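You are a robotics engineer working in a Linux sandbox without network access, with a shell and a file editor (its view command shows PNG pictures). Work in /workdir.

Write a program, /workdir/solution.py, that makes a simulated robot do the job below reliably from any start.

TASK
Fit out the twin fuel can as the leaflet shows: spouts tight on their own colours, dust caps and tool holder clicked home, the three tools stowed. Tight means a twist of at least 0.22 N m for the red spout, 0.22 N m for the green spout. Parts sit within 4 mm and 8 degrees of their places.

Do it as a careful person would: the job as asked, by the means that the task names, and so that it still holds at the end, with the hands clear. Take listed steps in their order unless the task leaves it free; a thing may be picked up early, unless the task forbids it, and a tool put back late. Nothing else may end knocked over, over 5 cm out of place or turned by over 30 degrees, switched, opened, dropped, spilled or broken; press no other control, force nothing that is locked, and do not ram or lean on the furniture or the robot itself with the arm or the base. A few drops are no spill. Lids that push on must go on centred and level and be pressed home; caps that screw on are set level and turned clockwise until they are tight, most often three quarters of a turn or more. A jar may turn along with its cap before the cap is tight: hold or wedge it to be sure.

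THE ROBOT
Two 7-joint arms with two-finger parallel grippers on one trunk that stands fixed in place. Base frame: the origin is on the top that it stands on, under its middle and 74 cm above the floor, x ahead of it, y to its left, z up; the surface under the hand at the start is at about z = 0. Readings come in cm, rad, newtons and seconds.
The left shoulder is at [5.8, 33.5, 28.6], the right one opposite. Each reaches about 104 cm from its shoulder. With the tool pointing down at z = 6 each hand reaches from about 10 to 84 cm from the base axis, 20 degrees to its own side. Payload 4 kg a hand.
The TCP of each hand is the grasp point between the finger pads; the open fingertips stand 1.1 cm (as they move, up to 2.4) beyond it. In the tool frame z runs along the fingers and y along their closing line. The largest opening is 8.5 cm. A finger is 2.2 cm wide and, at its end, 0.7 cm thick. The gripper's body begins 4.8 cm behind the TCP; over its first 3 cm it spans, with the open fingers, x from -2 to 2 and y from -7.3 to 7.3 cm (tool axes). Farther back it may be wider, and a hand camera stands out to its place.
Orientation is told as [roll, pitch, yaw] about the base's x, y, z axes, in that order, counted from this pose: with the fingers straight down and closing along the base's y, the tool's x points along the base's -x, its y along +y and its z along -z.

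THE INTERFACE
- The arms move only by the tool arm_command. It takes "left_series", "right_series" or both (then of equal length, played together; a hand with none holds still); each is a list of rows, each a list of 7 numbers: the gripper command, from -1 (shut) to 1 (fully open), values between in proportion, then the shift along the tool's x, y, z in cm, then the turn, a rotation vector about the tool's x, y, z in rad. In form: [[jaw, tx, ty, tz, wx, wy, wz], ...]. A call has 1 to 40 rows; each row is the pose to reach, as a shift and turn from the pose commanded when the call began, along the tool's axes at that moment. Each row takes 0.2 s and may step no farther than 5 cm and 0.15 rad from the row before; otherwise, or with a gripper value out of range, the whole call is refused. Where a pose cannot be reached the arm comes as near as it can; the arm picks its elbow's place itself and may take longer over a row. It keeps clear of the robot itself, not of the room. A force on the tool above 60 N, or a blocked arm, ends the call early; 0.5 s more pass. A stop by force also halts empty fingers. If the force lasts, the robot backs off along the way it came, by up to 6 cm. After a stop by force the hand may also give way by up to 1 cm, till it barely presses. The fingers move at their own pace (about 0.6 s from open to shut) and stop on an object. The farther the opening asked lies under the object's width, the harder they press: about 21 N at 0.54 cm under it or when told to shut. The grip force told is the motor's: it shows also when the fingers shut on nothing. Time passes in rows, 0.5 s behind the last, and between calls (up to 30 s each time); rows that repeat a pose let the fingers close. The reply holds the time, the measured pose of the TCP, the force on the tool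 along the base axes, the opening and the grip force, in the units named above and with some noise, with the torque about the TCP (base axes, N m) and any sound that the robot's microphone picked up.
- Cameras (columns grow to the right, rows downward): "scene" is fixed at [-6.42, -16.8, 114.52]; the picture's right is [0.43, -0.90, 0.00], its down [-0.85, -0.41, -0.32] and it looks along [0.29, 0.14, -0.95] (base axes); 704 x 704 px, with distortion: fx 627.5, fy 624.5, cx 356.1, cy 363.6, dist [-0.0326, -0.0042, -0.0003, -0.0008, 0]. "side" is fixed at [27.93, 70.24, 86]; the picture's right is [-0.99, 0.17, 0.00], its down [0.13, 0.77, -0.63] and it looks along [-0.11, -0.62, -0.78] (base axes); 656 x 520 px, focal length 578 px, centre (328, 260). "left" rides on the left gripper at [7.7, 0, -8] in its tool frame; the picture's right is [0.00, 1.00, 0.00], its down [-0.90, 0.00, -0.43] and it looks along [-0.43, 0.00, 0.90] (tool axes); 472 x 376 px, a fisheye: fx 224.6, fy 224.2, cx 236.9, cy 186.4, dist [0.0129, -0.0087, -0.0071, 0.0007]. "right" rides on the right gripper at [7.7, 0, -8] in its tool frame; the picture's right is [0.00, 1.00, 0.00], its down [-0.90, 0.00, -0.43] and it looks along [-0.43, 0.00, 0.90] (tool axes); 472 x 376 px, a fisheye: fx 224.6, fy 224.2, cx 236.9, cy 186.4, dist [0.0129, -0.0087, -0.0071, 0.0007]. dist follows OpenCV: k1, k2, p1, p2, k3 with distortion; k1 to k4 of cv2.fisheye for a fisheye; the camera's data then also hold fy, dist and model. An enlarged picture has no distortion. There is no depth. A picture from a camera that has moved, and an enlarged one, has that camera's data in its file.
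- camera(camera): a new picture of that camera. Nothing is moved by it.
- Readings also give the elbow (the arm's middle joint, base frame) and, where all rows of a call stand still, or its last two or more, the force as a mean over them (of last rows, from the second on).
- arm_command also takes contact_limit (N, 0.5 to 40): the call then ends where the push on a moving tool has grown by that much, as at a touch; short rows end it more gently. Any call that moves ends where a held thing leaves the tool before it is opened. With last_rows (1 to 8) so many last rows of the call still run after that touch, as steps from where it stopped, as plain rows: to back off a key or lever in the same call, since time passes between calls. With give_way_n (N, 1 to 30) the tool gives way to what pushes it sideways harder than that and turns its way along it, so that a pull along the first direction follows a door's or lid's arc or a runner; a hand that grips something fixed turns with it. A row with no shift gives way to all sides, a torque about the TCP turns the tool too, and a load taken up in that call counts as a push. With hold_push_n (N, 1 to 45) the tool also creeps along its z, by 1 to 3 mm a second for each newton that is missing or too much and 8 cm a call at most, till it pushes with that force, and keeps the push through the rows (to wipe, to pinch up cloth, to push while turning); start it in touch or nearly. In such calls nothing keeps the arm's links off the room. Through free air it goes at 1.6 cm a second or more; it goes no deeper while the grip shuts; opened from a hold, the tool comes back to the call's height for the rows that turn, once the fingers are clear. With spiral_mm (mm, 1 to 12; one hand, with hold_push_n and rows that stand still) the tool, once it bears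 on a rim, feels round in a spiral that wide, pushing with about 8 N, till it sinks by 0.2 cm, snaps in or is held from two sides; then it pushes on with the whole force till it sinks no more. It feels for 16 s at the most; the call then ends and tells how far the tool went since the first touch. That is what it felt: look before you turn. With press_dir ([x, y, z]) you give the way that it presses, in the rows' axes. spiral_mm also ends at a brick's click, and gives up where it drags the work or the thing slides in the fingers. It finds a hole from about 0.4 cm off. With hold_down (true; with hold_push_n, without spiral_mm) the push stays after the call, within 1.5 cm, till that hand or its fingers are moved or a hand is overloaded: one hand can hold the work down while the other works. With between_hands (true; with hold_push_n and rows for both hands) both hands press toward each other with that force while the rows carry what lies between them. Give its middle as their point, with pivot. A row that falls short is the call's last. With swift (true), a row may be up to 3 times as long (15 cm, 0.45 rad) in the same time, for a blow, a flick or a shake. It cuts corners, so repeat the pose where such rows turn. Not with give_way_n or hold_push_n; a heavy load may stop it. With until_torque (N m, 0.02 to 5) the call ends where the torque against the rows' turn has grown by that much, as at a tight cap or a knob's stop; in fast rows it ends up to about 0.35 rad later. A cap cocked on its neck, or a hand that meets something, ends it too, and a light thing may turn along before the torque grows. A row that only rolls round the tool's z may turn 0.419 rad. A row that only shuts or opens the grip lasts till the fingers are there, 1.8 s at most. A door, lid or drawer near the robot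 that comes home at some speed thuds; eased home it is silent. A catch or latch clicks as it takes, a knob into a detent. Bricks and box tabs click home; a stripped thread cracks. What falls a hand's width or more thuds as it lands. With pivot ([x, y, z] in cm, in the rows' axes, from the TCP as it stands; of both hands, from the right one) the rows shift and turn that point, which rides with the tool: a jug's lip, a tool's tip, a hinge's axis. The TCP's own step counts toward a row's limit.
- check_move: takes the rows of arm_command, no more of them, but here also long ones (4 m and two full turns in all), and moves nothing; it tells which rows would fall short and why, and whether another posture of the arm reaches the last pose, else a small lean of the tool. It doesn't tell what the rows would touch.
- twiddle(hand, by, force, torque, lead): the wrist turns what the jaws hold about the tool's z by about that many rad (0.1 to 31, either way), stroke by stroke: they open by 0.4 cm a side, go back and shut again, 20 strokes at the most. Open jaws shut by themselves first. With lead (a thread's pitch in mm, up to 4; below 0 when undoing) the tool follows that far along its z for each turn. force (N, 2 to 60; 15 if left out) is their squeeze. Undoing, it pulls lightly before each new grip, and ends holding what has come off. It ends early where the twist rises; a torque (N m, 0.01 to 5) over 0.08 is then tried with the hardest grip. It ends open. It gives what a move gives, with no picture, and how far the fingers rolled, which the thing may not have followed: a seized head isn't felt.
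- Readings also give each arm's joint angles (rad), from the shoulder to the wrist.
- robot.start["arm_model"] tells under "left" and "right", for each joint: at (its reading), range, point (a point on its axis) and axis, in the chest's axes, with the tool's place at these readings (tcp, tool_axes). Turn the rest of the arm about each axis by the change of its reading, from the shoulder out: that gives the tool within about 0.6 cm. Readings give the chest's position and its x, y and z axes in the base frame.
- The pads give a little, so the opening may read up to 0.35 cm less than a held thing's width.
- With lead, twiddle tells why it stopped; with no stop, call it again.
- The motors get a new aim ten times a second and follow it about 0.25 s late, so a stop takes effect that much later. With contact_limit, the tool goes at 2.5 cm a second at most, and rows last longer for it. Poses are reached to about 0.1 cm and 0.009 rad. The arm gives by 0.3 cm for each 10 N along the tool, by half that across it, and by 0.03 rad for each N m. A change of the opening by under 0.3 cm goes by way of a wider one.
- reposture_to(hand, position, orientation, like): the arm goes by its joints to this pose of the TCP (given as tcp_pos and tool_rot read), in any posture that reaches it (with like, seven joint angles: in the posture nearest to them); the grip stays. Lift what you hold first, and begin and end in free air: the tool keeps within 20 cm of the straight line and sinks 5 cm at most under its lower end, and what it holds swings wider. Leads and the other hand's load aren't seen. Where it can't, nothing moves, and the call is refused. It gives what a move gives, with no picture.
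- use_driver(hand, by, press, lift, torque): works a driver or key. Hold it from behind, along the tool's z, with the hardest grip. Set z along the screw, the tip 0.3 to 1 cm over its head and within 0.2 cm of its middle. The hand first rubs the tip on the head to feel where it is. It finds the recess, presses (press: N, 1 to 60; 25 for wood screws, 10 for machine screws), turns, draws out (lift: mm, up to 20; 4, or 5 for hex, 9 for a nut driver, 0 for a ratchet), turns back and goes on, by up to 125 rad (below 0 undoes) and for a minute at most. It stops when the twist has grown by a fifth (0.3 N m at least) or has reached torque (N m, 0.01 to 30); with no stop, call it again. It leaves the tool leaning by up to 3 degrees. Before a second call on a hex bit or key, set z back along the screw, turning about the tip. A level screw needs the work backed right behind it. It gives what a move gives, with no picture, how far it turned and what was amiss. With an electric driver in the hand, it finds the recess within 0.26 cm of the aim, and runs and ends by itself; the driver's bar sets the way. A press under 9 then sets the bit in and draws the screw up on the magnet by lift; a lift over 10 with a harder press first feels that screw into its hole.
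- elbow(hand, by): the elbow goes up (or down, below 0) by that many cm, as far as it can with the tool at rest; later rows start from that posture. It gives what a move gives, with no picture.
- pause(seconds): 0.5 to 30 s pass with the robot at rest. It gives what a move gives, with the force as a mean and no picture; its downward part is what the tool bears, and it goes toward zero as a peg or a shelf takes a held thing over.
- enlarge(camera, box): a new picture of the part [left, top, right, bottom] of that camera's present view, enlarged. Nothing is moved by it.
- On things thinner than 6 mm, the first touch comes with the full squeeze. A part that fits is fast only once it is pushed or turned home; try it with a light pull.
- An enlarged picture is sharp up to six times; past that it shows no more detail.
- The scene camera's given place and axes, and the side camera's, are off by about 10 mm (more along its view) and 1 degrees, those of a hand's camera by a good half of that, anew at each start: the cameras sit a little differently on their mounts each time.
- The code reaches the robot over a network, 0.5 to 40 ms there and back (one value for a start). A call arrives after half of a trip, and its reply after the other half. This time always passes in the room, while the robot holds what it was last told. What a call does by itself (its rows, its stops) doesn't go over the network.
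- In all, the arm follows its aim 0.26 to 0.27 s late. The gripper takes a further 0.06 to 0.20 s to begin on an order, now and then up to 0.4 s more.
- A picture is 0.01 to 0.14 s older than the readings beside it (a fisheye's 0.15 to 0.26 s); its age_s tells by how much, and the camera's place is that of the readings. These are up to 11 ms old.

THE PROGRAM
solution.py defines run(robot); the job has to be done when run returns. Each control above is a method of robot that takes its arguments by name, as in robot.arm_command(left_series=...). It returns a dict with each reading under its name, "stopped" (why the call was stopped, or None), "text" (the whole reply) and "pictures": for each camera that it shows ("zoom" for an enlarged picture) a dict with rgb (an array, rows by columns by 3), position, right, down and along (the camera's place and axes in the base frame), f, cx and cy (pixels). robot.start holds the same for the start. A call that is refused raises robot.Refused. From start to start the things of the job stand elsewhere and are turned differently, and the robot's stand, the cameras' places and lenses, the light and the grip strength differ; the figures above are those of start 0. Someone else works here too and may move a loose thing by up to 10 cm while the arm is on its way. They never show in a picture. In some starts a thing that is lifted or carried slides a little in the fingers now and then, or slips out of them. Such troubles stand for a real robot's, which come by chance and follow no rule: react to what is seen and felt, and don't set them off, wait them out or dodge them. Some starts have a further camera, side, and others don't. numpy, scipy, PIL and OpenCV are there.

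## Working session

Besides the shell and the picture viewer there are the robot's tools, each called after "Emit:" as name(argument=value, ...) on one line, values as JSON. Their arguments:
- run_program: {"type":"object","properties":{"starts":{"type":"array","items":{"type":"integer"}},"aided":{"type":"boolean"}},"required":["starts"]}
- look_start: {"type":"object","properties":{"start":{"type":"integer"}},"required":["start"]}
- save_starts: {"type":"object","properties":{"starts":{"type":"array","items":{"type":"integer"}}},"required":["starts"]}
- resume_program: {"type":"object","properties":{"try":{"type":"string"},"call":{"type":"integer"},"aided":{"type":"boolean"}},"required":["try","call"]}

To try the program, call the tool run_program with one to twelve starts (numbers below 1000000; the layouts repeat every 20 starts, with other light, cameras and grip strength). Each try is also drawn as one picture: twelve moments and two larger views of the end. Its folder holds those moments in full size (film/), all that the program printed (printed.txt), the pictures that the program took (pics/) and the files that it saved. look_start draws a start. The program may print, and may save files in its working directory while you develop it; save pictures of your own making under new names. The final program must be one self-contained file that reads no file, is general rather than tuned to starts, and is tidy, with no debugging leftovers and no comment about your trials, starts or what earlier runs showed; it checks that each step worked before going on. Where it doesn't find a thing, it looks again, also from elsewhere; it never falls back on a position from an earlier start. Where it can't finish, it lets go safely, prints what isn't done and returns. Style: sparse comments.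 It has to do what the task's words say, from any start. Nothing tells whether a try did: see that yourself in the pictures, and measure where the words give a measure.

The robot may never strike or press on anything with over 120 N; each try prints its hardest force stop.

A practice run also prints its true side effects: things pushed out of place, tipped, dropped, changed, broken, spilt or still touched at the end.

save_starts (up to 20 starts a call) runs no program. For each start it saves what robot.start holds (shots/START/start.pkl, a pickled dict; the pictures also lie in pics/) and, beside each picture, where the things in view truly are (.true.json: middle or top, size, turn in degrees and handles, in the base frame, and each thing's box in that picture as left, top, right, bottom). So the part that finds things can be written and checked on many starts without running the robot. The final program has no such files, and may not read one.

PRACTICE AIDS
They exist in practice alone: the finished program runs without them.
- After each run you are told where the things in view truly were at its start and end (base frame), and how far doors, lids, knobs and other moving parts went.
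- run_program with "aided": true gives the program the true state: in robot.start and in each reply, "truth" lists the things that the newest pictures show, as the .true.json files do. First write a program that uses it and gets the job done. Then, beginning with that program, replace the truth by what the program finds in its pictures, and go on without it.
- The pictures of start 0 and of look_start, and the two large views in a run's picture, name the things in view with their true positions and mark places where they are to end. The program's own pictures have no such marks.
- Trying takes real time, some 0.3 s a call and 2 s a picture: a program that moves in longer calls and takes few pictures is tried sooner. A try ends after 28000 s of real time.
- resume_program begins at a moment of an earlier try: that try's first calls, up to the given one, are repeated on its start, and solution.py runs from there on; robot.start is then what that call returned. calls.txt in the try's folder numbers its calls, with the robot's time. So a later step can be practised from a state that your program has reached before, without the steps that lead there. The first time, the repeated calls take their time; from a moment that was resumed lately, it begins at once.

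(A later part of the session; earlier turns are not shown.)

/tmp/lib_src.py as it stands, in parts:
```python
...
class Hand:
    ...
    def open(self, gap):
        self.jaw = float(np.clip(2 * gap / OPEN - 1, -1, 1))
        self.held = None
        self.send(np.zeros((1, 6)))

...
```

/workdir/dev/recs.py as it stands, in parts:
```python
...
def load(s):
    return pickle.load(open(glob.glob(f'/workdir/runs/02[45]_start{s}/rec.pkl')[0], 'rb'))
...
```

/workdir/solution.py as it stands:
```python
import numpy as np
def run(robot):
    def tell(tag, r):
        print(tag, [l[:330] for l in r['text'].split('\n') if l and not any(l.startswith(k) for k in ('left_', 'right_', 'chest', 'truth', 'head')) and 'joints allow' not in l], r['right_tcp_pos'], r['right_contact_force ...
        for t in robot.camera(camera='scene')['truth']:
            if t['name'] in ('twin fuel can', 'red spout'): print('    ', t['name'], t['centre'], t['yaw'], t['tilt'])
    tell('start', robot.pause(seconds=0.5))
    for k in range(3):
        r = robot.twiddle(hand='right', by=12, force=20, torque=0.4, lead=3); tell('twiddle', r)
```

```bash
cd /workdir; ls runs/028_start52 runs/029_start21; grep -n "SNAP" runs/028_start52/log.txt; awk '/SNAP.*wedge/{f=1} f' runs/028_start52/log.txt | cut -c1-210 | head -70
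```

```text
runs/028_start52:
calls.txt
film
film.png
fits
log.txt
pics
printed.txt
snaps
solution.py

runs/029_start21:
calls.txt
film
film.png
pics
printed.txt
solution.py
47:  80  157  404  SNAP 80 sealing ring of the red side
75: 128  249  558  SNAP 128 sealing ring of the green side
103: 172  303  665  SNAP 172 strainer of the red side
131: 217  357  775  SNAP 217 strainer of the green side
159: 264  422  898  SNAP 264 spout of the red side
231: 374  610 1289  SNAP 374 spout of the green side
311: 487  797 1736  SNAP 487 dust cap of the red side
342: 532  859 1877  SNAP 532 dust cap of the green side
373: 572  914 2011  SNAP 572 tool holder
419: 659 1094 2326  SNAP 659 wedge
442: 709 1195 2485  SNAP 709 wedge
451: 728 1233 2560  SNAP 728 wedge
460: 752 1269 2627  SNAP 752 wedge
469: 774 1311 2711  SNAP 774 wedge
478: 796 1347 2783  SNAP 796 wedge
 659 1094 2326  SNAP 659 wedge
 659 1094 2326  install wedge
 659 1094 2326   fetch wedge
 659 1094 2327    inspect wedge
 667 1116 2352      fit162 wedge v2 sup 0.70 n 400 mid [ 24.7  -31.11   2.06] tilt 107.7 moved 0.09 doubt [0.01 0.01 0.01] err [ 0.   -0.01  0.06] truetilt 84
 667 1116 2352     fit163 wedge v2 sup 0.69 n 400 mid [ 24.7  -31.11   2.06] tilt 107.8 moved 0.00 doubt [0.01 0.01 0.01] err [ 0.   -0.01  0.06] truetilt 84
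 667 1116 2352     fit164 wedge v2 sup 0.48 n 407 mid [ 24.91 -31.01   2.35] tilt 74.1 moved 0.08 doubt [0.01 0.01 0.01] err [0.21 0.09 0.35] truetilt 84
 667 1116 2354    choose left lean -105 w 5.18 open 7.18 cost 0.4
 675 1141 2383     fit165 wedge v1 sup 0.84 n 173 mid [ 24.92 -31.07   1.63] tilt 105.9 moved 0.48 doubt [0.01 0.01 0.04] err [ 0.22  0.03 -0.37] truetilt 84
 675 1141 2383     fit166 wedge v1 sup 0.84 n 173 mid [ 24.92 -31.07   1.62] tilt 105.8 moved 0.01 doubt [0.01 0.01 0.04] err [ 0.22  0.03 -0.38] truetilt 84
 678 1144 2389     fit167 wedge v1 sup 0.84 n 171 mid [ 24.82 -31.07   1.87] tilt 105.5 moved 0.05 doubt [0.01 0.01 0.02] err [ 0.12  0.03 -0.13] truetilt 84
 678 1144 2389     fit168 wedge v2 sup 0.82 n 344 mid [ 24.84 -31.08   1.8 ] tilt 105.3 moved 0.07 doubt [0.01 0.   0.02] err [ 0.14  0.02 -0.2 ] truetilt 84
 687 1154 2401    take -> None l [ 25.34 -31.05   3.13] tilt 1 F[0.06 0.19 1.09] T[ 0.    0.01 -0.01] gap 5.22 q7 1.69 held [ 19.55 -31.07   3.31] tilt 105.1
 691 1158 2411     fit169 wedge v2 sup 0.91 n 275 mid [ 24.79 -31.07  13.95] tilt 106.1 moved 0.22 doubt [0.01 0.01 0.01] err [0.09 0.03 0.05] truetilt 84
 691 1158 2411     fit170 wedge v2 sup 0.91 n 275 mid [ 24.79 -31.07  13.95] tilt 106.1 moved 0.22 doubt [0.01 0.01 0.01] err [0.09 0.03 0.05] truetilt 84
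 691 1158 2411    feel [ 5.78  0.03 -0.45] l [ 25.28 -31.07  14.99] tilt 1 F[ 0.02 -0.26 -0.81] T[ 0.04 -0.05  0.01] gap 5.22 q7 1.73 held [ 19.5  -31.05  15.47] tilt 106.1
 691 1158 2411   pass_over left wedge
 699 1183 2463     fit171 wedge v2 sup 0.78 n 269 mid [41.18 14.6  36.14] tilt 43.2 moved 0.13 doubt [0.01 0.01 0.01] err [ 0.08 -0.1   0.14] truetilt 143
 699 1183 2463     fit172 wedge v2 sup 0.76 n 273 mid [41.15 14.52 36.14] tilt 42.7 moved 0.18 doubt [0.01 0.01 0.01] err [ 0.05 -0.18  0.14] truetilt 143
 699 1183 2463    feel [ 5.77  0.09 -0.35] l [40.85 15.58 36.79] tilt 74 F[ 0.05  0.14 -0.52] T[-0.02  0.    0.03] gap 5.22 q7 -0.34 held [43.83 17.27 32.13] tilt 43.2
 709 1195 2485     !! take the fingers missed the wedge
 709 1195 2485    !! pass_over the fingers missed the wedge
 709 1195 2485   !! install the fingers missed the wedge
 709 1195 2485  SNAP 709 wedge
 709 1195 2485  install wedge
 709 1195 2485   pass_over left wedge
 719 1223 2542     fit173 wedge v2 sup 0.78 n 267 mid [40.43 14.77 35.7 ] tilt 44.7 moved 0.02 doubt [0.01 0.01 0.01] err [ 0.03 -0.03  0.1 ] truetilt 142
 719 1223 2542     fit174 wedge v2 sup 0.76 n 276 mid [40.38 14.67 35.7 ] tilt 44.2 moved 0.12 doubt [0.01 0.01 0.01] err [-0.02 -0.13  0.1 ] truetilt 142
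 719 1223 2543    feel [ 5.74  0.1  -0.47] l [40.1  15.77 36.37] tilt 74 F[-0.06  0.06 -0.57] T[ 0.02  0.   -0.02] gap 5.22 q7 -0.32 held [43.08 17.58 31.79] tilt 44.7
 728 1233 2560     !! take the fingers missed the wedge
 728 1233 2560    !! pass_over the fingers missed the wedge
 728 1233 2560   !! install the fingers missed the wedge
 728 1233 2560  SNAP 728 wedge
 728 1233 2560  install wedge
 728 1233 2560   pass_over left wedge
 738 1254 2601     fit175 wedge v2 sup 0.76 n 269 mid [40.39 14.82 35.72] tilt 44.5 moved 0.06 doubt [0.01 0.01 0.01] err [ 0.09 -0.08  0.12] truetilt 142
 738 1254 2601     fit176 wedge v2 sup 0.76 n 271 mid [40.39 14.82 35.72] tilt 44.5 moved 0.06 doubt [0.01 0.01 0.01] err [ 0.09 -0.08  0.12] truetilt 142
 738 1254 2601    feel [ 5.66  0.08 -0.66] l [40.09 15.79 36.32] tilt 75 F[-0.27 -0.29 -0.59] T[-0.02 -0.03  0.02] gap 5.22 q7 -0.30 held [43.03 17.63 31.79] tilt 44.5
 752 1269 2627     !! take the fingers missed the wedge
 752 1269 2627    !! pass_over the fingers missed the wedge
 752 1269 2627   !! install the fingers missed the wedge
 752 1269 2627  SNAP 752 wedge
 752 1269 2627  install wedge
 752 1269 2627   pass_over left wedge
 763 1298 2688     fit177 wedge v2 sup 0.77 n 273 mid [40.45 14.79 35.69] tilt 44.6 moved 0.03 doubt [0.01 0.01 0.01] err [ 0.05 -0.01  0.09] truetilt 142
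 763 1298 2688     fit178 wedge v2 sup 0.75 n 277 mid [40.4  14.69 35.69] tilt 44.1 moved 0.10 doubt [0.01 0.01 0.01] err [-0.   -0.11  0.09] truetilt 142
 763 1298 2688    feel [ 5.64  0.11 -0.78] l [40.13 15.77 36.27] tilt 76 F[ 0.07  0.01 -0.71] T[ 0.03 -0.01  0.01] gap 5.22 q7 -0.29 held [43.12 17.57 31.77] tilt 44.6
 774 1311 2711     !! take the fingers missed the wedge
 774 1311 2711    !! pass_over the fingers missed the wedge
 774 1311 2711   !! install the fingers missed the wedge
 774 1311 2711  SNAP 774 wedge
 774 1311 2711  install wedge
 774 1311 2711   pass_over left wedge
 784 1333 2759     fit179 wedge v2 sup 0.77 n 272 mid [40.43 14.77 35.7 ] tilt 44.3 moved 0.04 doubt [0.01 0.01 0.01] err [ 0.03 -0.03  0.2 ] truetilt 142
 784 1333 2759     fit180 wedge v2 sup 0.77 n 272 mid [40.43 14.77 35.7 ] tilt 44.3 moved 0.04 doubt [0.01 0.01 0.01] err [ 0.03 -0.03  0.2 ] truetilt 142
 784 1333 2759    feel [ 5.58  0.12 -0.83] l [40.14 15.79 36.24] tilt 77 F[ 0.23  0.17 -0.69] T[-0.03  0.01  0.04] gap 5.22 q7 -0.27 held [43.11 17.51 31.76] tilt 44.3
 796 1347 2783     !! take the fingers missed the wedge
 796 1347 2783    !! pass_over the fingers missed the wedge
 796 1347 2783   !! install the fingers missed the wedge
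 796 1347 2783  SNAP 796 wedge
 796 1347 2783  install wedge
 796 1347 2783   pass_over left wedge
 806 1375 2843     fit181 wedge v2 sup 0.76 n 279 mid [40.42 14.88 35.61] tilt 44.6 moved 0.12 doubt [0.01 0.01 0.01] err [ 0.12 -0.02  0.01] truetilt 141
 806 1375 2843     fit182 wedge v2 sup 0.78 n 275 mid [40.39 14.89 35.72] tilt 45.4 moved 0.11 doubt [0.01 0.01 0.01] err [ 0.09 -0.01  0.12] truetilt 141
 806 1375 2843    feel [ 5.62  0.06 -1.03] l [40.13 15.82 36.23] tilt 78 F[ 0.22  0.03 -0.58] T[-0.02  0.   -0.02] gap 5.22 q7 -0.27 held [43.06 17.7  31.7 ] tilt 44.6
 815 1387 2863     !! take the fingers missed the wedge
 815 1387 2863    !! pass_over the fingers missed the wedge
 815 1387 2863   !! install the fingers missed the wedge
 815 1387 2863  set_down left .
 822 1410 2911   arm_command ["stopped in row 6 (left hand): the force on the tool changed by as much as was asked; the commanded pose now lies on the row's line, as far along as the tool got"]
```

```bash
cd /workdir; cat runs/028_start52/printed.txt | head -20; cat dev/truth.py dev/world.py dev/mont.py; nproc; free -m
```

```text
Trying again: the fingers missed the wedge
Trying again: the fingers missed the wedge
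Trying again: the fingers missed the wedge
Trying again: the fingers missed the wedge
Trying again: the fingers missed the wedge
Giving up: the fingers missed the wedge
Not fitted: wedge, crayon, spanner
import json, glob, pickle, numpy as np
def things(s):
    out = {}
    for f in sorted(glob.glob(f'/workdir/shots/{s}/pics/*.true.json')):
        for t in json.load(open(f))['things']:
            out[(t['name'], tuple(t['centre']))] = t
    return list(out.values())
if __name__ == '__main__':
    ab = {'twin fuel can':'can','sealing ring':'ring','neck strainer':'str','pocket wedge':'wed','timber crayon':'cray','black plug spanner':'span','red spout':'Rs','green spout':'Gs','red dust cap':'Rc','green dust cap':'Gc','tool holder':'hold','blue fittings tray':'BT','beige tool tray':'TT','fuel can leaflet':'leaf'}
    for s in range(20):
        T = sorted(things(s), key=lambda t: list(ab).index(t['name']) if t['name'] in ab else 99)
        print(s, ' '.join(f"{ab.get(t['name'],t['name'])}({t['centre'][0]:.0f},{t['centre'][1]:.0f}" + (f";{t['yaw']:.0f}" if ab.get(t['name']) in ('can','hold','BT','TT','wed','cray','span','leaf') else '') + ')' for t in T))
def truth_pose(t):
    """dev only: model pose from a truth entry"""
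    c = np.array(t['centre'], float); yaw = np.radians(t['yaw']); n = t['name']
    if n == 'twin fuel can': return shift(c[0], c[1], 0) @ turn('z', yaw) @ shift(0, 1.0, 0)
    if n == 'tool holder': return shift(*c) @ turn('z', yaw) @ shift(0, -0.45, -4.9)
    if n == 'pocket wedge': return shift(*c) @ turn('z', yaw) @ turn('x', np.radians(t['tilt'])) @ shift(z=-5.5)
    if n == 'timber crayon': return shift(*c) @ turn('z', yaw) @ turn('x', -np.radians(t['tilt'])) @ shift(z=-5.25)
    if n == 'black plug spanner': return shift(*c) @ turn('z', yaw) @ turn('x', np.radians(t['tilt'])) @ shift(0.48, 0, -8.05)
    if 'tray' in n or 'leaflet' in n: return shift(c[0], c[1], 0) @ turn('z', yaw)
    return shift(c[0], c[1], c[2] - t['size'][2] / 2)
def match_truth(job):
    """name in truth -> things of the job"""
    S = [s.thing for s in job.steps]
    return {'twin fuel can': [job.can], 'sealing ring': S[0:2], 'neck strainer': S[2:4], 'red spout': [S[4]], 'green spout': [S[5]],
            'red dust cap': [S[6]], 'green dust cap': [S[7]], 'tool holder': [S[8]], 'pocket wedge': [S[9]], 'timber crayon': [S[10]],
            'black plug spanner': [S[11]], 'blue fittings tray': [job.trays[0]], 'beige tool tray': [job.trays[1]], 'fuel can leaflet': [job.leaflet]}
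def set_truth(job, ts):
    m = {k: list(v) for k, v in match_truth(job).items()}
    for t in ts:
        if m.get(t['name']): m[t['name']].pop(0).put(truth_pose(t))
    wedge = job.steps[9].thing
    x = job.leaflet.pose[0, 3] + 11.9 if job.leaflet.pose is not None else round((wedge.middle()[0] + 40) / 5) * 5
    job.wall.put(shift(x, 0, 0) @ FACING)
    if job.trays[1].pose is None: job.trays[1].put(shift(*(wedge.middle()[:2] + [6.7, 6.7]), 0) @ FACING)
    job.unseen.put(None)
import sys
from PIL import Image
out=sys.argv[1]; cols=int(sys.argv[2]); sc=float(sys.argv[3]); fs=sys.argv[4:]
ims=[Image.open(f).convert('RGB') for f in fs]
ims=[i.resize((int(i.width*sc),int(i.height*sc)),Image.LANCZOS) for i in ims]
w=max(i.width for i in ims); h=max(i.height for i in ims)
M=Image.new('RGB',(cols*w,((len(ims)+cols-1)//cols)*h))
for k,i in enumerate(ims): M.paste(i,((k%cols)*w,(k//cols)*h))
M.save(out)
2
               total        used        free      shared  buff/cache   available
Mem:            3987         283        3788          13          78        3704
Swap:              0           0           0
```

```bash
cd /workdir; grep -n "wedge" runs/028_start52/log.txt | head -8 | cut -c1-220; grep -n "wedge" runs/028_start40/log.txt | head -16 | cut -c1-220; python dev/mont.py /tmp/m.png 2 1 runs/028_start52/fits/{162,164,169,171}.jpg
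```

```text
29:  80  157  377    fit17 wedge v9 sup 0.92 n 874 mid [ 24.63 -31.09   1.85] tilt 105.3 moved 0.81 doubt [0.01 0.01 0.03] err [-0.07  0.01 -0.15] truetilt 84
30:  80  157  377   identify wedge True [ 24.63 -31.09   1.85]
419: 659 1094 2326  SNAP 659 wedge
420: 659 1094 2326  install wedge
421: 659 1094 2326   fetch wedge
422: 659 1094 2327    inspect wedge
423: 667 1116 2352      fit162 wedge v2 sup 0.70 n 400 mid [ 24.7  -31.11   2.06] tilt 107.7 moved 0.09 doubt [0.01 0.01 0.01] err [ 0.   -0.01  0.06] truetilt 84
424: 667 1116 2352     fit163 wedge v2 sup 0.69 n 400 mid [ 24.7  -31.11   2.06] tilt 107.8 moved 0.00 doubt [0.01 0.01 0.01] err [ 0.   -0.01  0.06] truetilt 84
30:  82  165  372    fit18 wedge v9 sup 0.86 n 968 mid [ 24.91 -30.33   1.73] tilt 84.2 moved 0.20 doubt [0.01 0.01 0.03] err [-0.09 -0.03 -0.27] truetilt 84
31:  82  165  372   identify wedge True [ 24.91 -30.33   1.73]
428: 648 1083 2222  SNAP 648 wedge
429: 648 1083 2222  install wedge
430: 648 1083 2222   fetch wedge
431: 648 1083 2223    inspect wedge
432: 655 1099 2245      fit167 wedge v2 sup 0.81 n 434 mid [ 25.02 -30.4    2.06] tilt 83.7 moved 0.11 doubt [0.01 0.   0.01] err [ 0.02 -0.1   0.06] truetilt 84
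433: 655 1099 2246     fit168 wedge v2 sup 0.81 n 434 mid [ 25.02 -30.4    2.06] tilt 83.7 moved 0.00 doubt [0.01 0.   0.01] err [ 0.02 -0.1   0.06] truetilt 84
434: 655 1099 2246     fit169 wedge v2 sup 0.42 n 385 mid [ 24.94 -30.62   1.69] tilt 99.1 moved 0.16 doubt [0.01 0.01 0.01] err [-0.06 -0.32 -0.31] truetilt 84
436: 663 1122 2274     fit170 wedge v1 sup 0.93 n 169 mid [ 24.9  -30.41   1.9 ] tilt 84.8 moved 0.10 doubt [0.01 0.01 0.03] err [-0.1  -0.11 -0.1 ] truetilt 84
437: 663 1122 2274     fit171 wedge v1 sup 0.93 n 169 mid [ 24.9  -30.41   1.9 ] tilt 84.8 moved 0.00 doubt [0.01 0.01 0.03] err [-0.1  -0.11 -0.1 ] truetilt 84
438: 666 1125 2279     fit172 wedge v1 sup 0.94 n 171 mid [ 24.94 -30.38   1.97] tilt 84.2 moved 0.08 doubt [0.01 0.01 0.02] err [-0.06 -0.08 -0.03] truetilt 84
439: 666 1125 2279     fit173 wedge v2 sup 0.96 n 340 mid [ 24.97 -30.39   1.96] tilt 84.0 moved 0.03 doubt [0.01 0.01 0.02] err [-0.03 -0.09 -0.04] truetilt 84
441: 678 1138 2297     fit174 wedge v2 sup 0.95 n 267 mid [ 24.94 -30.47  13.94] tilt 84.7 moved 0.13 doubt [0.01 0.   0.01] err [-0.16 -0.07  0.04] truetilt 84
442: 678 1138 2297     fit175 wedge v2 sup 0.96 n 271 mid [ 25.02 -30.47  13.94] tilt 84.3 moved 0.12 doubt [0.01 0.   0.01] err [-0.08 -0.07  0.04] truetilt 84
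444: 678 1138 2297   pass_over left wedge
```

View /tmp/m.png

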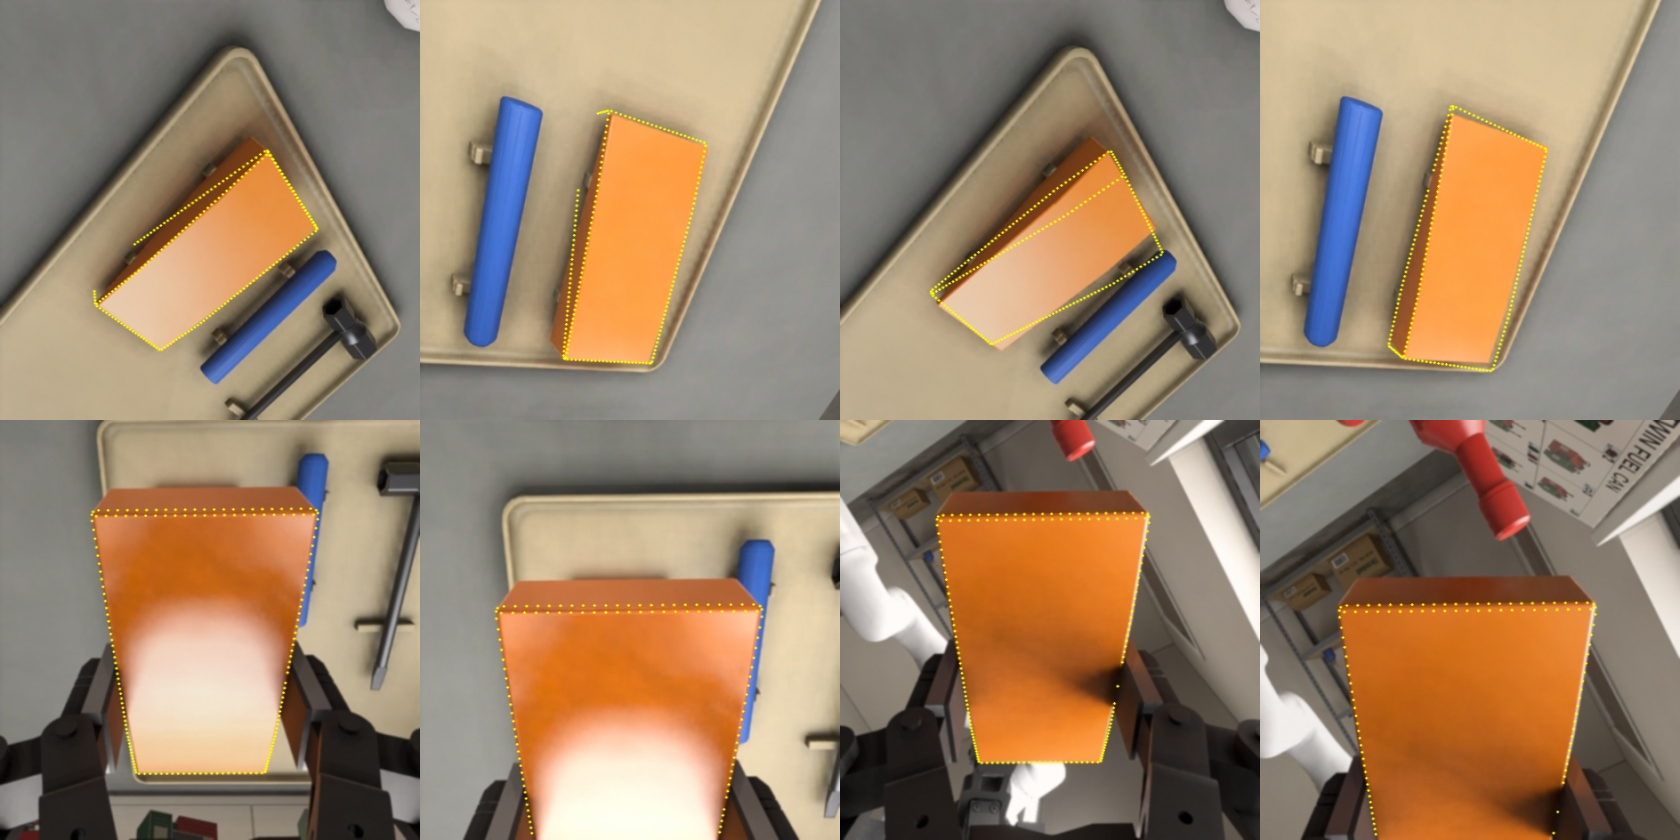

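```bash
cd /workdir; for r in 028_start21 028_start40 028_start52; do echo $r; grep -E "twist|roll -> the" runs/$r/log.txt | cut -c1-175 | head -28; done
```

```text
028_start21
 353  591 1206    twist 0.26 r [24.31 -2.78 25.  ] tilt 1 F[-1.14 -5.63 19.58] T[ 0.03 -0.03  0.26] gap 2.4 q7 -0.90 held [24.36 -2.8  17.37] tilt 0.9
 354  593 1210    twist 0.30 r [24.33 -2.77 24.97] tilt 1 F[-0.71 -5.89 20.18] T[-0.07  0.06  0.3 ] gap 2.46 q7 -0.93 held [24.37 -2.8  17.34] tilt 0.9
 355  594 1214    twist 0.32 r [24.32 -2.76 24.92] tilt 1 F[-0.66 -5.21 19.14] T[-0.11  0.02  0.32] gap 2.46 q7 -0.95 held [24.4  -2.77 17.29] tilt 1.0
 356  595 1218    twist 0.32 r [24.33 -2.76 24.88] tilt 1 F[-0.67 -3.82 18.73] T[-0.01  0.02  0.32] gap 2.48 q7 -0.99 held [24.41 -2.79 17.25] tilt 1.1
 357  597 1221    twist 0.26 r [24.35 -2.75 24.88] tilt 1 F[-0.35 -3.38 18.77] T[-0.09 -0.01  0.26] gap 2.48 q7 -1.01 held [24.42 -2.73 17.25] tilt 0.9
 358  598 1225    twist 0.24 r [24.36 -2.75 24.84] tilt 1 F[ 0.74 -4.36 19.71] T[-0.18  0.04  0.24] gap 2.55 q7 -1.04 held [24.45 -2.76 17.21] tilt 1.1
 359  599 1230    twist 0.23 r [24.36 -2.75 24.82] tilt 1 F[ 0.05 -4.4  18.86] T[-0.01 -0.06  0.23] gap 2.55 q7 -1.07 held [24.43 -2.75 17.19] tilt 0.9
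 360  601 1234    twist 0.21 r [24.36 -2.75 24.79] tilt 1 F[ 1.05 -4.2  18.85] T[-0.13  0.06  0.21] gap 2.55 q7 -1.09 held [24.43 -2.74 17.16] tilt 0.9
 361  602 1238    twist 0.25 r [24.35 -2.75 24.74] tilt 1 F[ 0.8  -4.62 20.1 ] T[-0.05  0.07  0.25] gap 2.55 q7 -1.12 held [24.43 -2.76 17.11] tilt 1.0
 362  604 1242    twist 0.23 r [24.36 -2.75 24.71] tilt 1 F[ 0.76 -4.77 19.  ] T[-0.01  0.04  0.23] gap 2.55 q7 -1.16 held [24.44 -2.79 17.08] tilt 1.1
 363  605 1245    twist 0.20 r [24.37 -2.75 24.7 ] tilt 1 F[ 0.95 -4.85 20.23] T[-0.05  0.12  0.2 ] gap 2.55 q7 -1.18 held [24.43 -2.76 17.07] tilt 0.9
 364  606 1249    twist 0.19 r [24.37 -2.75 24.67] tilt 1 F[ 1.56 -5.51 19.88] T[0.   0.07 0.19] gap 2.55 q7 -1.21 held [24.44 -2.75 17.04] tilt 0.9
 365  608 1253    twist 0.18 r [24.39 -2.74 24.63] tilt 1 F[ 1.35 -5.25 20.13] T[-0.01  0.07  0.18] gap 2.48 q7 -1.24 held [24.45 -2.77 17.  ] tilt 0.9
 366  609 1257    twist 0.22 r [24.39 -2.74 24.6 ] tilt 1 F[ 0.63 -5.55 20.23] T[-0.01  0.05  0.22] gap 2.48 q7 -1.27 held [24.46 -2.74 16.97] tilt 0.9
 367  610 1261    twist 0.20 r [24.38 -2.74 24.58] tilt 1 F[ 0.42 -5.09 20.34] T[-0.05  0.07  0.2 ] gap 2.48 q7 -1.29 held [24.46 -2.72 16.95] tilt 0.8
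 368  612 1265    twist 0.16 r [24.37 -2.77 24.55] tilt 1 F[ 0.13 -5.46 20.01] T[-0.02  0.08  0.16] gap 2.46 q7 -1.32 held [24.43 -2.76 16.92] tilt 0.7
 369  613 1269    twist 0.16 r [24.38 -2.77 24.53] tilt 1 F[ 0.57 -5.13 19.32] T[-0.02 -0.07  0.16] gap 2.46 q7 -1.35 held [24.44 -2.76 16.9 ] tilt 0.7
 370  614 1273    twist 0.19 r [24.37 -2.77 24.5 ] tilt 1 F[ 0.81 -5.22 19.85] T[-0.11  0.05  0.19] gap 2.42 q7 -1.37 held [24.45 -2.74 16.87] tilt 0.7
 371  616 1277    twist 0.30 r [24.39 -2.77 24.48] tilt 1 F[ 0.89 -5.95 20.1 ] T[0.09 0.12 0.3 ] gap 2.42 q7 -1.40 held [24.45 -2.78 16.85] tilt 0.8
 372  617 1281    twist 0.34 r [24.38 -2.77 24.46] tilt 1 F[ 0.89 -5.5  20.35] T[-0.02  0.13  0.34] gap 2.43 q7 -1.43 held [24.46 -2.76 16.83] tilt 0.8
028_start40
 382  674 1353    twist 0.12 r [35.18 16.22 24.9 ] tilt 1 F[-0.98 -5.36 19.43] T[0.02 0.1  0.12] gap 2.39 q7 0.47 held [35.22 16.35 17.31] tilt 1.2
 383  675 1358    twist 0.10 r [35.18 16.24 24.88] tilt 1 F[-1.71 -5.37 19.06] T[-0.05  0.1   0.1 ] gap 2.43 q7 0.44 held [35.25 16.38 17.29] tilt 1.3
 384  676 1362    twist 0.14 r [35.19 16.23 24.86] tilt 1 F[-1.42 -4.33 18.91] T[0.   0.09 0.14] gap 2.43 q7 0.41 held [35.25 16.42 17.28] tilt 1.6
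 385  678 1366    twist 0.23 r [35.19 16.25 24.85] tilt 1 F[-0.75 -3.34 19.46] T[-0.03  0.07  0.23] gap 2.43 q7 0.39 held [35.28 16.42 17.27] tilt 1.6
 386  679 1370    twist 0.25 r [35.2  16.26 24.84] tilt 2 F[-1.05 -3.74 19.7 ] T[ 0.02 -0.17  0.25] gap 2.43 q7 0.36 held [35.29 16.44 17.26] tilt 1.7
 387  680 1374    twist 0.34 r [35.2  16.27 24.82] tilt 1 F[-0.81 -4.19 19.73] T[0.02 0.   0.34] gap 2.43 q7 0.34 held [35.28 16.42 17.23] tilt 1.4
 388  682 1378    twist 0.36 r [35.19 16.32 24.82] tilt 1 F[-0.96 -3.49 19.43] T[ 0.06 -0.18  0.36] gap 2.43 q7 0.31 held [35.26 16.51 17.24] tilt 1.6
 389  683 1382    twist 0.43 r [35.19 16.35 24.81] tilt 1 F[-0.65 -3.79 20.1 ] T[-0.02 -0.05  0.43] gap 2.43 q7 0.29 held [35.3  16.51 17.23] tilt 1.6
 493  849 1765    twist 0.35 r [35.47 -2.28 24.91] tilt 1 F[ 0.6  -6.75 20.11] T[0.03 0.05 0.35] gap 2.39 q7 0.55 held [35.58 -2.31 17.36] tilt 0.6
 494  850 1769    twist 0.35 r [35.46 -2.24 24.88] tilt 1 F[ 0.06 -6.63 19.95] T[ 0.07 -0.12  0.35] gap 2.48 q7 0.52 held [35.56 -2.26 17.33] tilt 0.6
 495  852 1774    twist 0.46 r [35.46 -2.21 24.89] tilt 1 F[ 0.05 -6.31 19.34] T[ 0.01 -0.12  0.46] gap 2.44 q7 0.50 held [35.57 -2.25 17.34] tilt 0.6
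028_start52
 366  604 1268    twist 0.31 r [51.28 -3.3  24.93] tilt 1 F[-3.01 -6.14 18.87] T[0.09 0.02 0.31] gap 2.42 q7 0.49 held [51.41 -3.25 17.29] tilt 1.2
 367  605 1272    twist 0.46 r [51.28 -3.26 24.9 ] tilt 1 F[-2.21 -4.41 18.46] T[ 0.05 -0.09  0.46] gap 2.51 q7 0.47 held [51.39 -3.18 17.26] tilt 1.2
 471  780 1680    twist 0.12 l [51.88 15.12 24.87] tilt 0 F[-5.88  0.6  20.09] T[0.09 0.01 0.12] gap 2.54 q7 -0.59 held [51.88 15.09 17.25] tilt 0.1
 472  781 1684    twist 0.12 l [51.89 15.12 24.86] tilt 0 F[-5.97  0.97 20.22] T[0.05 0.1  0.12] gap 2.54 q7 -0.56 held [51.92 15.09 17.24] tilt 0.3
 473  782 1689    twist 0.17 l [51.9  15.1  24.89] tilt 1 F[-5.08  1.15 19.99] T[0.   0.03 0.17] gap 2.48 q7 -0.53 held [51.95 15.05 17.27] tilt 0.5
 474  784 1693    twist 0.16 l [51.91 15.1  24.87] tilt 1 F[-3.73  1.46 19.58] T[ 0.03 -0.07  0.16] gap 2.48 q7 -0.51 held [51.94 15.04 17.25] tilt 0.4
 475  785 1697    twist 0.17 l [51.92 15.1  24.85] tilt 1 F[-3.82  1.29 19.04] T[-0.03 -0.04  0.17] gap 2.48 q7 -0.49 held [51.95 15.03 17.23] tilt 0.5
 476  786 1702    twist 0.27 l [51.93 15.1  24.84] tilt 1 F[-3.86  1.2  19.65] T[ 0.01 -0.06  0.27] gap 2.46 q7 -0.46 held [51.98 15.02 17.22] tilt 0.6
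 477  788 1706    twist 0.31 l [51.92 15.11 24.79] tilt 1 F[-4.16  1.4  19.36] T[ 0.05 -0.01  0.31] gap 2.46 q7 -0.43 held [51.97 15.03 17.17] tilt 0.6
 478  789 1710    twist 0.36 l [51.94 15.11 24.78] tilt 1 F[-3.   -0.33 19.07] T[0.03 0.04 0.36] gap 2.46 q7 -0.41 held [52.01 15.02 17.16] tilt 0.8
 479  790 1715    twist 0.34 l [51.94 15.11 24.77] tilt 1 F[-4.17  0.85 20.26] T[0.   0.08 0.34] gap 2.46 q7 -0.39 held [52.01 15.04 17.15] tilt 0.8
 480  792 1720    twist 0.41 l [51.96 15.12 24.75] tilt 1 F[-2.93 -0.34 20.4 ] T[-0.05  0.08  0.41] gap 2.46 q7 -0.36 held [52.03 15.04 17.13] tilt 0.8
```

```bash
cd /workdir; awk '/SNAP.*spout of the green/{f=1} /SNAP.*dust cap of the red/{f=0} f' runs/028_start40/log.txt | cut -c1-185 | grep -v "fit[0-9]" | head -75; python - <<'E'
import pickle
for s in range(20):
    st=pickle.load(open(f'shots/{s}/start.pkl','rb'))
    if s==0: print(st.keys()); print(st['text'][:1500])
E
```

```text
 396  689 1400  SNAP 396 spout of the green side
 396  689 1400  install spout of the green side
 396  689 1400   fetch spout of the green side
 396  689 1401    choose right lean 0 w 2.5 open 4.5 cost 0.2
 413  713 1435    take -> None r [19.02  5.47  7.5 ] tilt 0 F[-0.05  0.21  0.55] T[-0.03 -0.03  0.04] gap 2.38 q7 -0.27 held [19.06  5.59 -0.06] tilt 0.5
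 417  717 1445    feel [0.05 0.04 7.47] r [18.93  5.47 19.51] tilt 0 F[ 0.05 -0.11 -0.32] T[-0.02 -0.02  0.  ] gap 2.38 q7 -0.29 held [18.99  5.54 12.04] tilt 0.6
 417  717 1445   bring right spout of the green side .
 423  722 1459    feel [0.1  0.03 7.44] r [35.24 -2.11 31.91] tilt 0 F[-0.19 -0.14 -0.34] T[0.02 0.01 0.  ] gap 2.38 q7 -0.55 held [35.34 -2.13 24.47] tilt 0.2
 429  728 1476    feel [0.18 0.04 7.51] r [35.3  -2.32 28.61] tilt 1 F[-0.1   0.08 -0.42] T[-0.03  0.    0.01] gap 2.38 q7 -0.55 held [35.54 -2.37 21.1 ] tilt 0.8
 437  738 1500   brought r [35.32 -2.34 27.83] tilt 1 F[-0.3  0.1 -0.9] T[-0.01 -0.04  0.02] gap 2.38 q7 -0.54 held [35.44 -2.41 20.32] tilt 0.1
 437  738 1500   screw right spout of the green side
 438  741 1506     arm_command ["stopped in row 13 (right hand): the force on the tool changed by as much as was asked; the commanded pose now lies on the row's line, as far along as th
 438  741 1506    lower -> 0.88 r [35.32 -2.3  25.79] tilt 1 F[-0.5  0.5  1. ] T[0. 0. 0.] gap 2.38 q7 -0.54 held [35.44 -2.37 18.28] tilt 0.1
 438  741 1506    free_roll 1 2.2
 439  742 1510    push -> . r [35.33 -2.29 25.79] tilt 1 F[-1.2  -1.18  8.14] T[0.   0.   0.02] gap 2.44 q7 -0.54 held [35.46 -2.34 18.28] tilt 0.0
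 440  746 1521    roll -> None r [35.43 -2.14 25.68] tilt 0 F[ 0.5  0.3 10.4] T[0.01 0.01 0.03] gap 2.44 q7 -1.94 held [35.43 -2.31 18.17] tilt 0.4
 440  746 1521    free_roll -1 4.6
 441  747 1524    push -> . r [35.39 -2.19 25.69] tilt 0 F[1.17 2.32 2.77] T[ 0.06 -0.02  0.  ] gap 2.4 q7 -1.94 held [35.36 -2.39 18.18] tilt 0.5
 443  753 1533    roll -> None r [35.33 -2.3  25.57] tilt 1 F[-0.1 -0.2  0.1] T[0.01 0.   0.  ] gap 3.63 q7 1.76
 445  755 1536    take -> None r [35.45 -2.35 25.79] tilt 0 F[-0.3   0.5   0.39] T[-0.07  0.01  0.01] gap 2.44 q7 1.76 held [35.45 -2.4  18.21] tilt 0.4
 445  755 1536    free_roll 1 4.4
 446  756 1540    push -> . r [35.45 -2.34 25.79] tilt 0 F[-0.61 -1.97  9.79] T[-0.13  0.02  0.01] gap 2.44 q7 1.76 held [35.48 -2.39 18.21] tilt 0.4
 448  765 1565    roll -> None r [35.48 -2.33 25.6 ] tilt 1 F[ 0.1 -2.7  8.4] T[ 0.19  0.   -0.01] gap 2.44 q7 -1.34 held [35.58 -2.35 18.02] tilt 0.9
 448  765 1565    free_roll -1 4.0
 449  767 1569    push -> . r [35.48 -2.33 25.6 ] tilt 1 F[ 0.7  -1.95  3.45] T[ 0.23 -0.08  0.  ] gap 2.44 q7 -1.34 held [35.58 -2.35 18.02] tilt 0.9
 451  772 1575    roll -> None r [35.38 -2.31 25.5 ] tilt 0 F[-0.1 -0.2  0.4] T[ 0.    0.   -0.01] gap 3.64 q7 1.98
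 458  777 1583    take -> None r [35.4  -2.34 25.65] tilt 0 F[ 0.22 -1.    0.07] T[-0.01 -0.01  0.01] gap 2.38 q7 1.98 held [35.42 -2.31 18.02] tilt 0.0
 458  777 1583    free_roll 1 4.6
 459  779 1587    push -> . r [35.41 -2.32 25.65] tilt 0 F[-0.62 -3.46  9.85] T[-0.04  0.02  0.03] gap 2.38 q7 1.98 held [35.45 -2.28 18.02] tilt 0.1
 461  788 1616    roll -> None r [35.5  -2.29 25.46] tilt 1 F[-0.9 -3.2  9.8] T[-0.14  0.07  0.05] gap 2.41 q7 -1.27 held [35.53 -2.3  17.83] tilt 0.5
 461  788 1616    free_roll -1 4.0
 462  789 1621    push -> . r [35.49 -2.3  25.46] tilt 0 F[ 2.03 -1.41  3.42] T[-0.11 -0.08  0.01] gap 2.37 q7 -1.27 held [35.48 -2.3  17.83] tilt 0.2
 464  794 1628    roll -> None r [35.44 -2.27 25.39] tilt 0 F[-0.8  0.1 -0.3] T[-0.03  0.01  0.02] gap 3.6 q7 2.10
 467  797 1632    take -> None r [35.43 -2.32 25.46] tilt 0 F[-0.37 -0.06 -0.04] T[ 0.03 -0.01 -0.01] gap 2.41 q7 2.10 held [35.41 -2.31 17.84] tilt 0.0
 467  797 1632    free_roll 1 4.8
 468  798 1636    push -> . r [35.43 -2.31 25.45] tilt 0 F[-0.71 -1.85  9.56] T[-0.04  0.03  0.02] gap 2.41 q7 2.10 held [35.44 -2.3  17.83] tilt 0.2
 470  808 1666    roll -> None r [35.45 -2.3  25.28] tilt 0 F[-1.7 -2.2  9.7] T[-0.13  0.13  0.07] gap 2.41 q7 -1.33 held [35.5  -2.33 17.66] tilt 0.4
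 470  808 1666    free_roll -1 4.0
 471  809 1670    push -> . r [35.46 -2.3  25.28] tilt 0 F[-0.59 -0.48  3.35] T[-0.04 -0.02  0.06] gap 2.41 q7 -1.33 held [35.52 -2.32 17.66] tilt 0.4
 473  815 1677    roll -> None r [35.48 -2.28 25.14] tilt 0 F[-0.3 -0.2  0. ] T[ 0.02  0.   -0.03] gap 3.63 q7 1.98
 476  817 1681    take -> None r [35.39 -2.32 25.28] tilt 0 F[ 0.02 -0.16  0.49] T[ 0.02  0.02 -0.01] gap 2.43 q7 1.98 held [35.41 -2.29 17.67] tilt 0.0
 476  817 1681    free_roll 1 4.6
 477  818 1685    push -> . r [35.4  -2.31 25.28] tilt 0 F[ 0.01 -1.86  9.19] T[0.   0.04 0.  ] gap 2.43 q7 1.98 held [35.44 -2.27 17.67] tilt 0.2
 479  828 1715    roll -> None r [35.49 -2.32 25.06] tilt 0 F[ 0.5 -2.5  9.2] T[-0.06  0.05 -0.04] gap 2.43 q7 -1.26 held [35.44 -2.3  17.45] tilt 0.3
 479  828 1715    free_roll -1 4.0
 480  829 1719    push -> . r [35.49 -2.32 25.06] tilt 0 F[ 1.75 -1.43  3.79] T[ 0.01 -0.04  0.02] gap 2.43 q7 -1.26 held [35.43 -2.3  17.45] tilt 0.3
 482  834 1727    roll -> None r [35.36 -2.31 25.02] tilt 0 F[ 0.  -0.6 -0.1] T[-0.01 -0.02  0.  ] gap 3.62 q7 2.06
 489  840 1735    take -> None r [35.39 -2.34 25.04] tilt 0 F[-0.39  0.02  0.29] T[ 0.08 -0.01  0.03] gap 2.36 q7 2.06 held [35.44 -2.33 17.48] tilt 0.3
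 489  840 1735    free_roll 1 4.8
 490  841 1739    push -> . r [35.39 -2.33 25.04] tilt 0 F[-0.88 -1.97  9.36] T[-0.09  0.03  0.  ] gap 2.36 q7 2.06 held [35.45 -2.32 17.49] tilt 0.3
 491  846 1755     arm_command ['stopped in row 21 (right hand): the torque grew by the amount asked; the commanded pose is now the measured one']
 491  846 1755    roll -> stopped in row 21 (right hand): the torq r [35.46 -2.29 24.93] tilt 0 F[ 1.8 -1.3  0.7] T[-0.03 -0.05 -0.12] gap 2.36 q7 0.56 held [35.52 -2.34 17.38] tilt 0.3
 492  848 1761    push -> . r [35.47 -2.29 24.91] tilt 1 F[ 0.14 -5.79 18.07] T[ 0.06  0.04 -0.14] gap 2.39 q7 0.56 held [35.56 -2.32 17.36] tilt 0.5
 493  849 1765    twist 0.35 r [35.47 -2.28 24.91] tilt 1 F[ 0.6  -6.75 20.11] T[0.03 0.05 0.35] gap 2.39 q7 0.55 held [35.58 -2.31 17.36] tilt 0.6
 494  850 1769    twist 0.35 r [35.46 -2.24 24.88] tilt 1 F[ 0.06 -6.63 19.95] T[ 0.07 -0.12  0.35] gap 2.48 q7 0.52 held [35.56 -2.26 17.33] tilt 0.6
 495  852 1774    twist 0.46 r [35.46 -2.21 24.89] tilt 1 F[ 0.05 -6.31 19.34] T[ 0.01 -0.12  0.46] gap 2.44 q7 0.50 held [35.57 -2.25 17.34] tilt 0.6
 496  853 1778    push -> . r [35.43 -2.18 24.89] tilt 1 F[-0.52 -1.63  5.21] T[ 0.13 -0.3   0.3 ] gap 2.44 q7 0.49 held [35.53 -2.22 17.34] tilt 0.6
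 499  857 1784   let_go -> None r [35.38 -2.19 31.87] tilt 0 F[-0.04  0.01  0.14] T[-0.01  0.02 -0.02] gap 3.36 q7 0.56
 499  857 1784   check right spout of the green side
dict_keys(['stopped', 'text', 'clock', 'left_tcp_pos', 'left_tool_rot', 'left_contact_force', 'left_torque', 'left_finger_gap', 'left_grasp_force', 'left_joint angles', 'left_elbow', 'right_tcp_pos', 'right_tool_rot', 'right_contact_force', 'right_torque', 'right_finger_gap', 'right_grasp_force', 'right_joint angles', 'right_elbow', 'chest position', 'chest axes', 'pictures', 'arm_model'])
clock: 0.0
left_tcp_pos: [42.25, 18.16, 33.46]
left_tool_rot: [0.0, 0.0, 0.002]
left_contact_force: [0.2, -0.1, 0.5]
left_torque: [0.02, -0.01, 0.0]
left_finger_gap: 8.5
left_grasp_force: 0.1
left_joint angles: [-0.384, 0.368, -1.094, 1.524, 0.328, 1.449, 2.417]
left_elbow: [19.05, 39.43, 67.91]
right_tcp_pos: [40.88, -21.07, 36.45]
right_tool_rot: [0.0, -0.002, 0.0]
right_contact_force: [0.2, -0.1, -0.6]
right_torque: [-0.01, 0.0, -0.01]
right_finger_gap: 8.52
right_grasp_force: 0.1
right_joint angles: [-0.592, 0.353, -1.288, 1.504, 0.339, 1.536, 2.45]
right_elbow: [16.94, -41.65, 68.29]
chest position: [-0.02, -0.01, 28.58]
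chest axes: [[1.0, 0.0004, 0.0], [-0.0004, 1.0, 0.0], [0.0, 0.0, 1.0]]
```

```bash
cd /workdir; for r in runs/02[3-9]*; do echo $r $(stat -c %y $r/solution.py | cut -c12-19) $(stat -c %y $r/calls.txt | cut -c12-19) $(wc -l < $r/calls.txt) $(tail -1 $r/log.txt 2>/dev/null | cut -c1-20); done; head -5 runs/028_start52/calls.txt | cut -c1-250; sed -n 300,306p runs/028_start52/calls.txt | cut -c1-250; grep -ho "grasp_force: [0-9.]*" -r runs/*/printed.txt | sort | uniq -c | sort -k3 -n | tail -20
```

```text
runs/023_start10 17:49:31 00:00:00 49
runs/023_start12 17:49:30 00:00:00 51
runs/024_start10 17:52:54 00:00:00 100
runs/024_start12 17:52:58 00:00:00 101
runs/025_start20 17:59:45 00:00:00 107
runs/025_start23 18:00:21 00:00:00 108
runs/025_start26 17:59:46 00:00:00 105
runs/025_start28 18:00:56 00:00:00 106
runs/025_start31 18:00:25 00:00:00 108
runs/025_start33 18:00:22 00:00:00 106
runs/025_start35 17:59:49 00:00:00 108
runs/025_start36 17:59:45 00:00:00 107
runs/025_start37 18:00:21 00:00:00 106
runs/025_start39 18:00:57 00:00:00 106
runs/026_start21 18:56:53 00:00:00 104 104 223 415 END
runs/026_start40 18:56:54 00:00:00 152 152 285 555 END
runs/026_start44 18:56:54 00:00:00 105 105 236 446 END
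runs/027_start21 19:15:44 00:00:00 356 356 925 1580 END
runs/027_start40 19:15:45 00:00:00 126 126 254 527 END
runs/027_start45 19:15:44 00:00:00 123 123 253 523 END
runs/027_start52 19:15:46 00:00:00 305 305 768 1335 END
runs/028_start21 20:06:37 00:00:00 599 599 1224 4502 END
runs/028_start40 20:06:37 00:00:00 1044 1044 1713 3435 END
runs/028_start52 20:06:38 00:00:00 827 827 1425 2931 END
runs/029_start21 21:25:38 00:00:00 309
1 6.5 s reposture_to
2 10.5 s reposture_to
3 11.5 s pause
4 11.5 s enlarge
5 14.9 s reposture_to
300 477.6 s enlarge
301 477.6 s enlarge
302 482.9 s arm_command
303 483.6 s arm_command
304 484.3 s arm_command
305 485.1 s arm_command
306 485.8 s arm_command
      2 grasp_force: 0.0
      2 grasp_force: 0.1
```

```bash
cd /workdir; for r in runs/025* runs/028*; do echo $r $(stat -c %y $r/solution.py | cut -c12-19) $(find $r -type f -printf '%TH:%TM:%.2TS\n' | sort | grep -v '^00:00' | sed -n '2p;$p' | tr '\n' ' ') $(tail -1 $r/calls.txt); done; python - <<'E'
import re
for r in ('028_start40','028_start52'):
    calls=[l.split() for l in open(f'runs/{r}/calls.txt') if l[0].isdigit()]
    import collections
    t=0; tot=collections.Counter(); n=collections.Counter()
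    for c in calls:
        tot[c[3]]+=float(c[1])-t; n[c[3]]+=1; t=float(c[1])
    print(r,{k:(n[k],round(v)) for k,v in tot.items()})
E
```

```text
runs/025_start20 17:59:45 17:59:47 18:04:01 107 181.1 s camera
runs/025_start23 18:00:21 18:00:23 18:04:28 108 185.2 s camera
runs/025_start26 17:59:46 17:59:47 18:03:49 105 169.5 s camera
runs/025_start28 18:00:56 18:00:57 18:04:40 106 170.4 s camera
runs/025_start31 18:00:25 18:00:26 18:04:40 108 192.2 s camera
runs/025_start33 18:00:22 18:00:23 18:04:24 106 175.8 s camera
runs/025_start35 17:59:49 17:59:50 18:04:13 108 187.7 s camera
runs/025_start36 17:59:45 17:59:46 18:03:58 107 179.2 s camera
runs/025_start37 18:00:21 18:00:23 18:04:23 106 176.0 s camera
runs/025_start39 18:00:57 18:00:59 18:04:50 106 177.2 s camera
runs/028_start21 20:06:37 20:08:55 21:21:41 599 1224.5 s reposture_to
runs/028_start40 20:06:37 20:08:58 21:03:55 1044 1713.3 s reposture_to
runs/028_start52 20:06:38 20:08:56 20:55:31 827 1424.6 s reposture_to
028_start40 {'reposture_to': (130, 570), 'pause': (140, 141), 'enlarge': (284, 24), 'arm_command': (490, 978)}
028_start52 {'reposture_to': (128, 579), 'pause': (91, 92), 'enlarge': (175, 14), 'arm_command': (433, 740)}
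```

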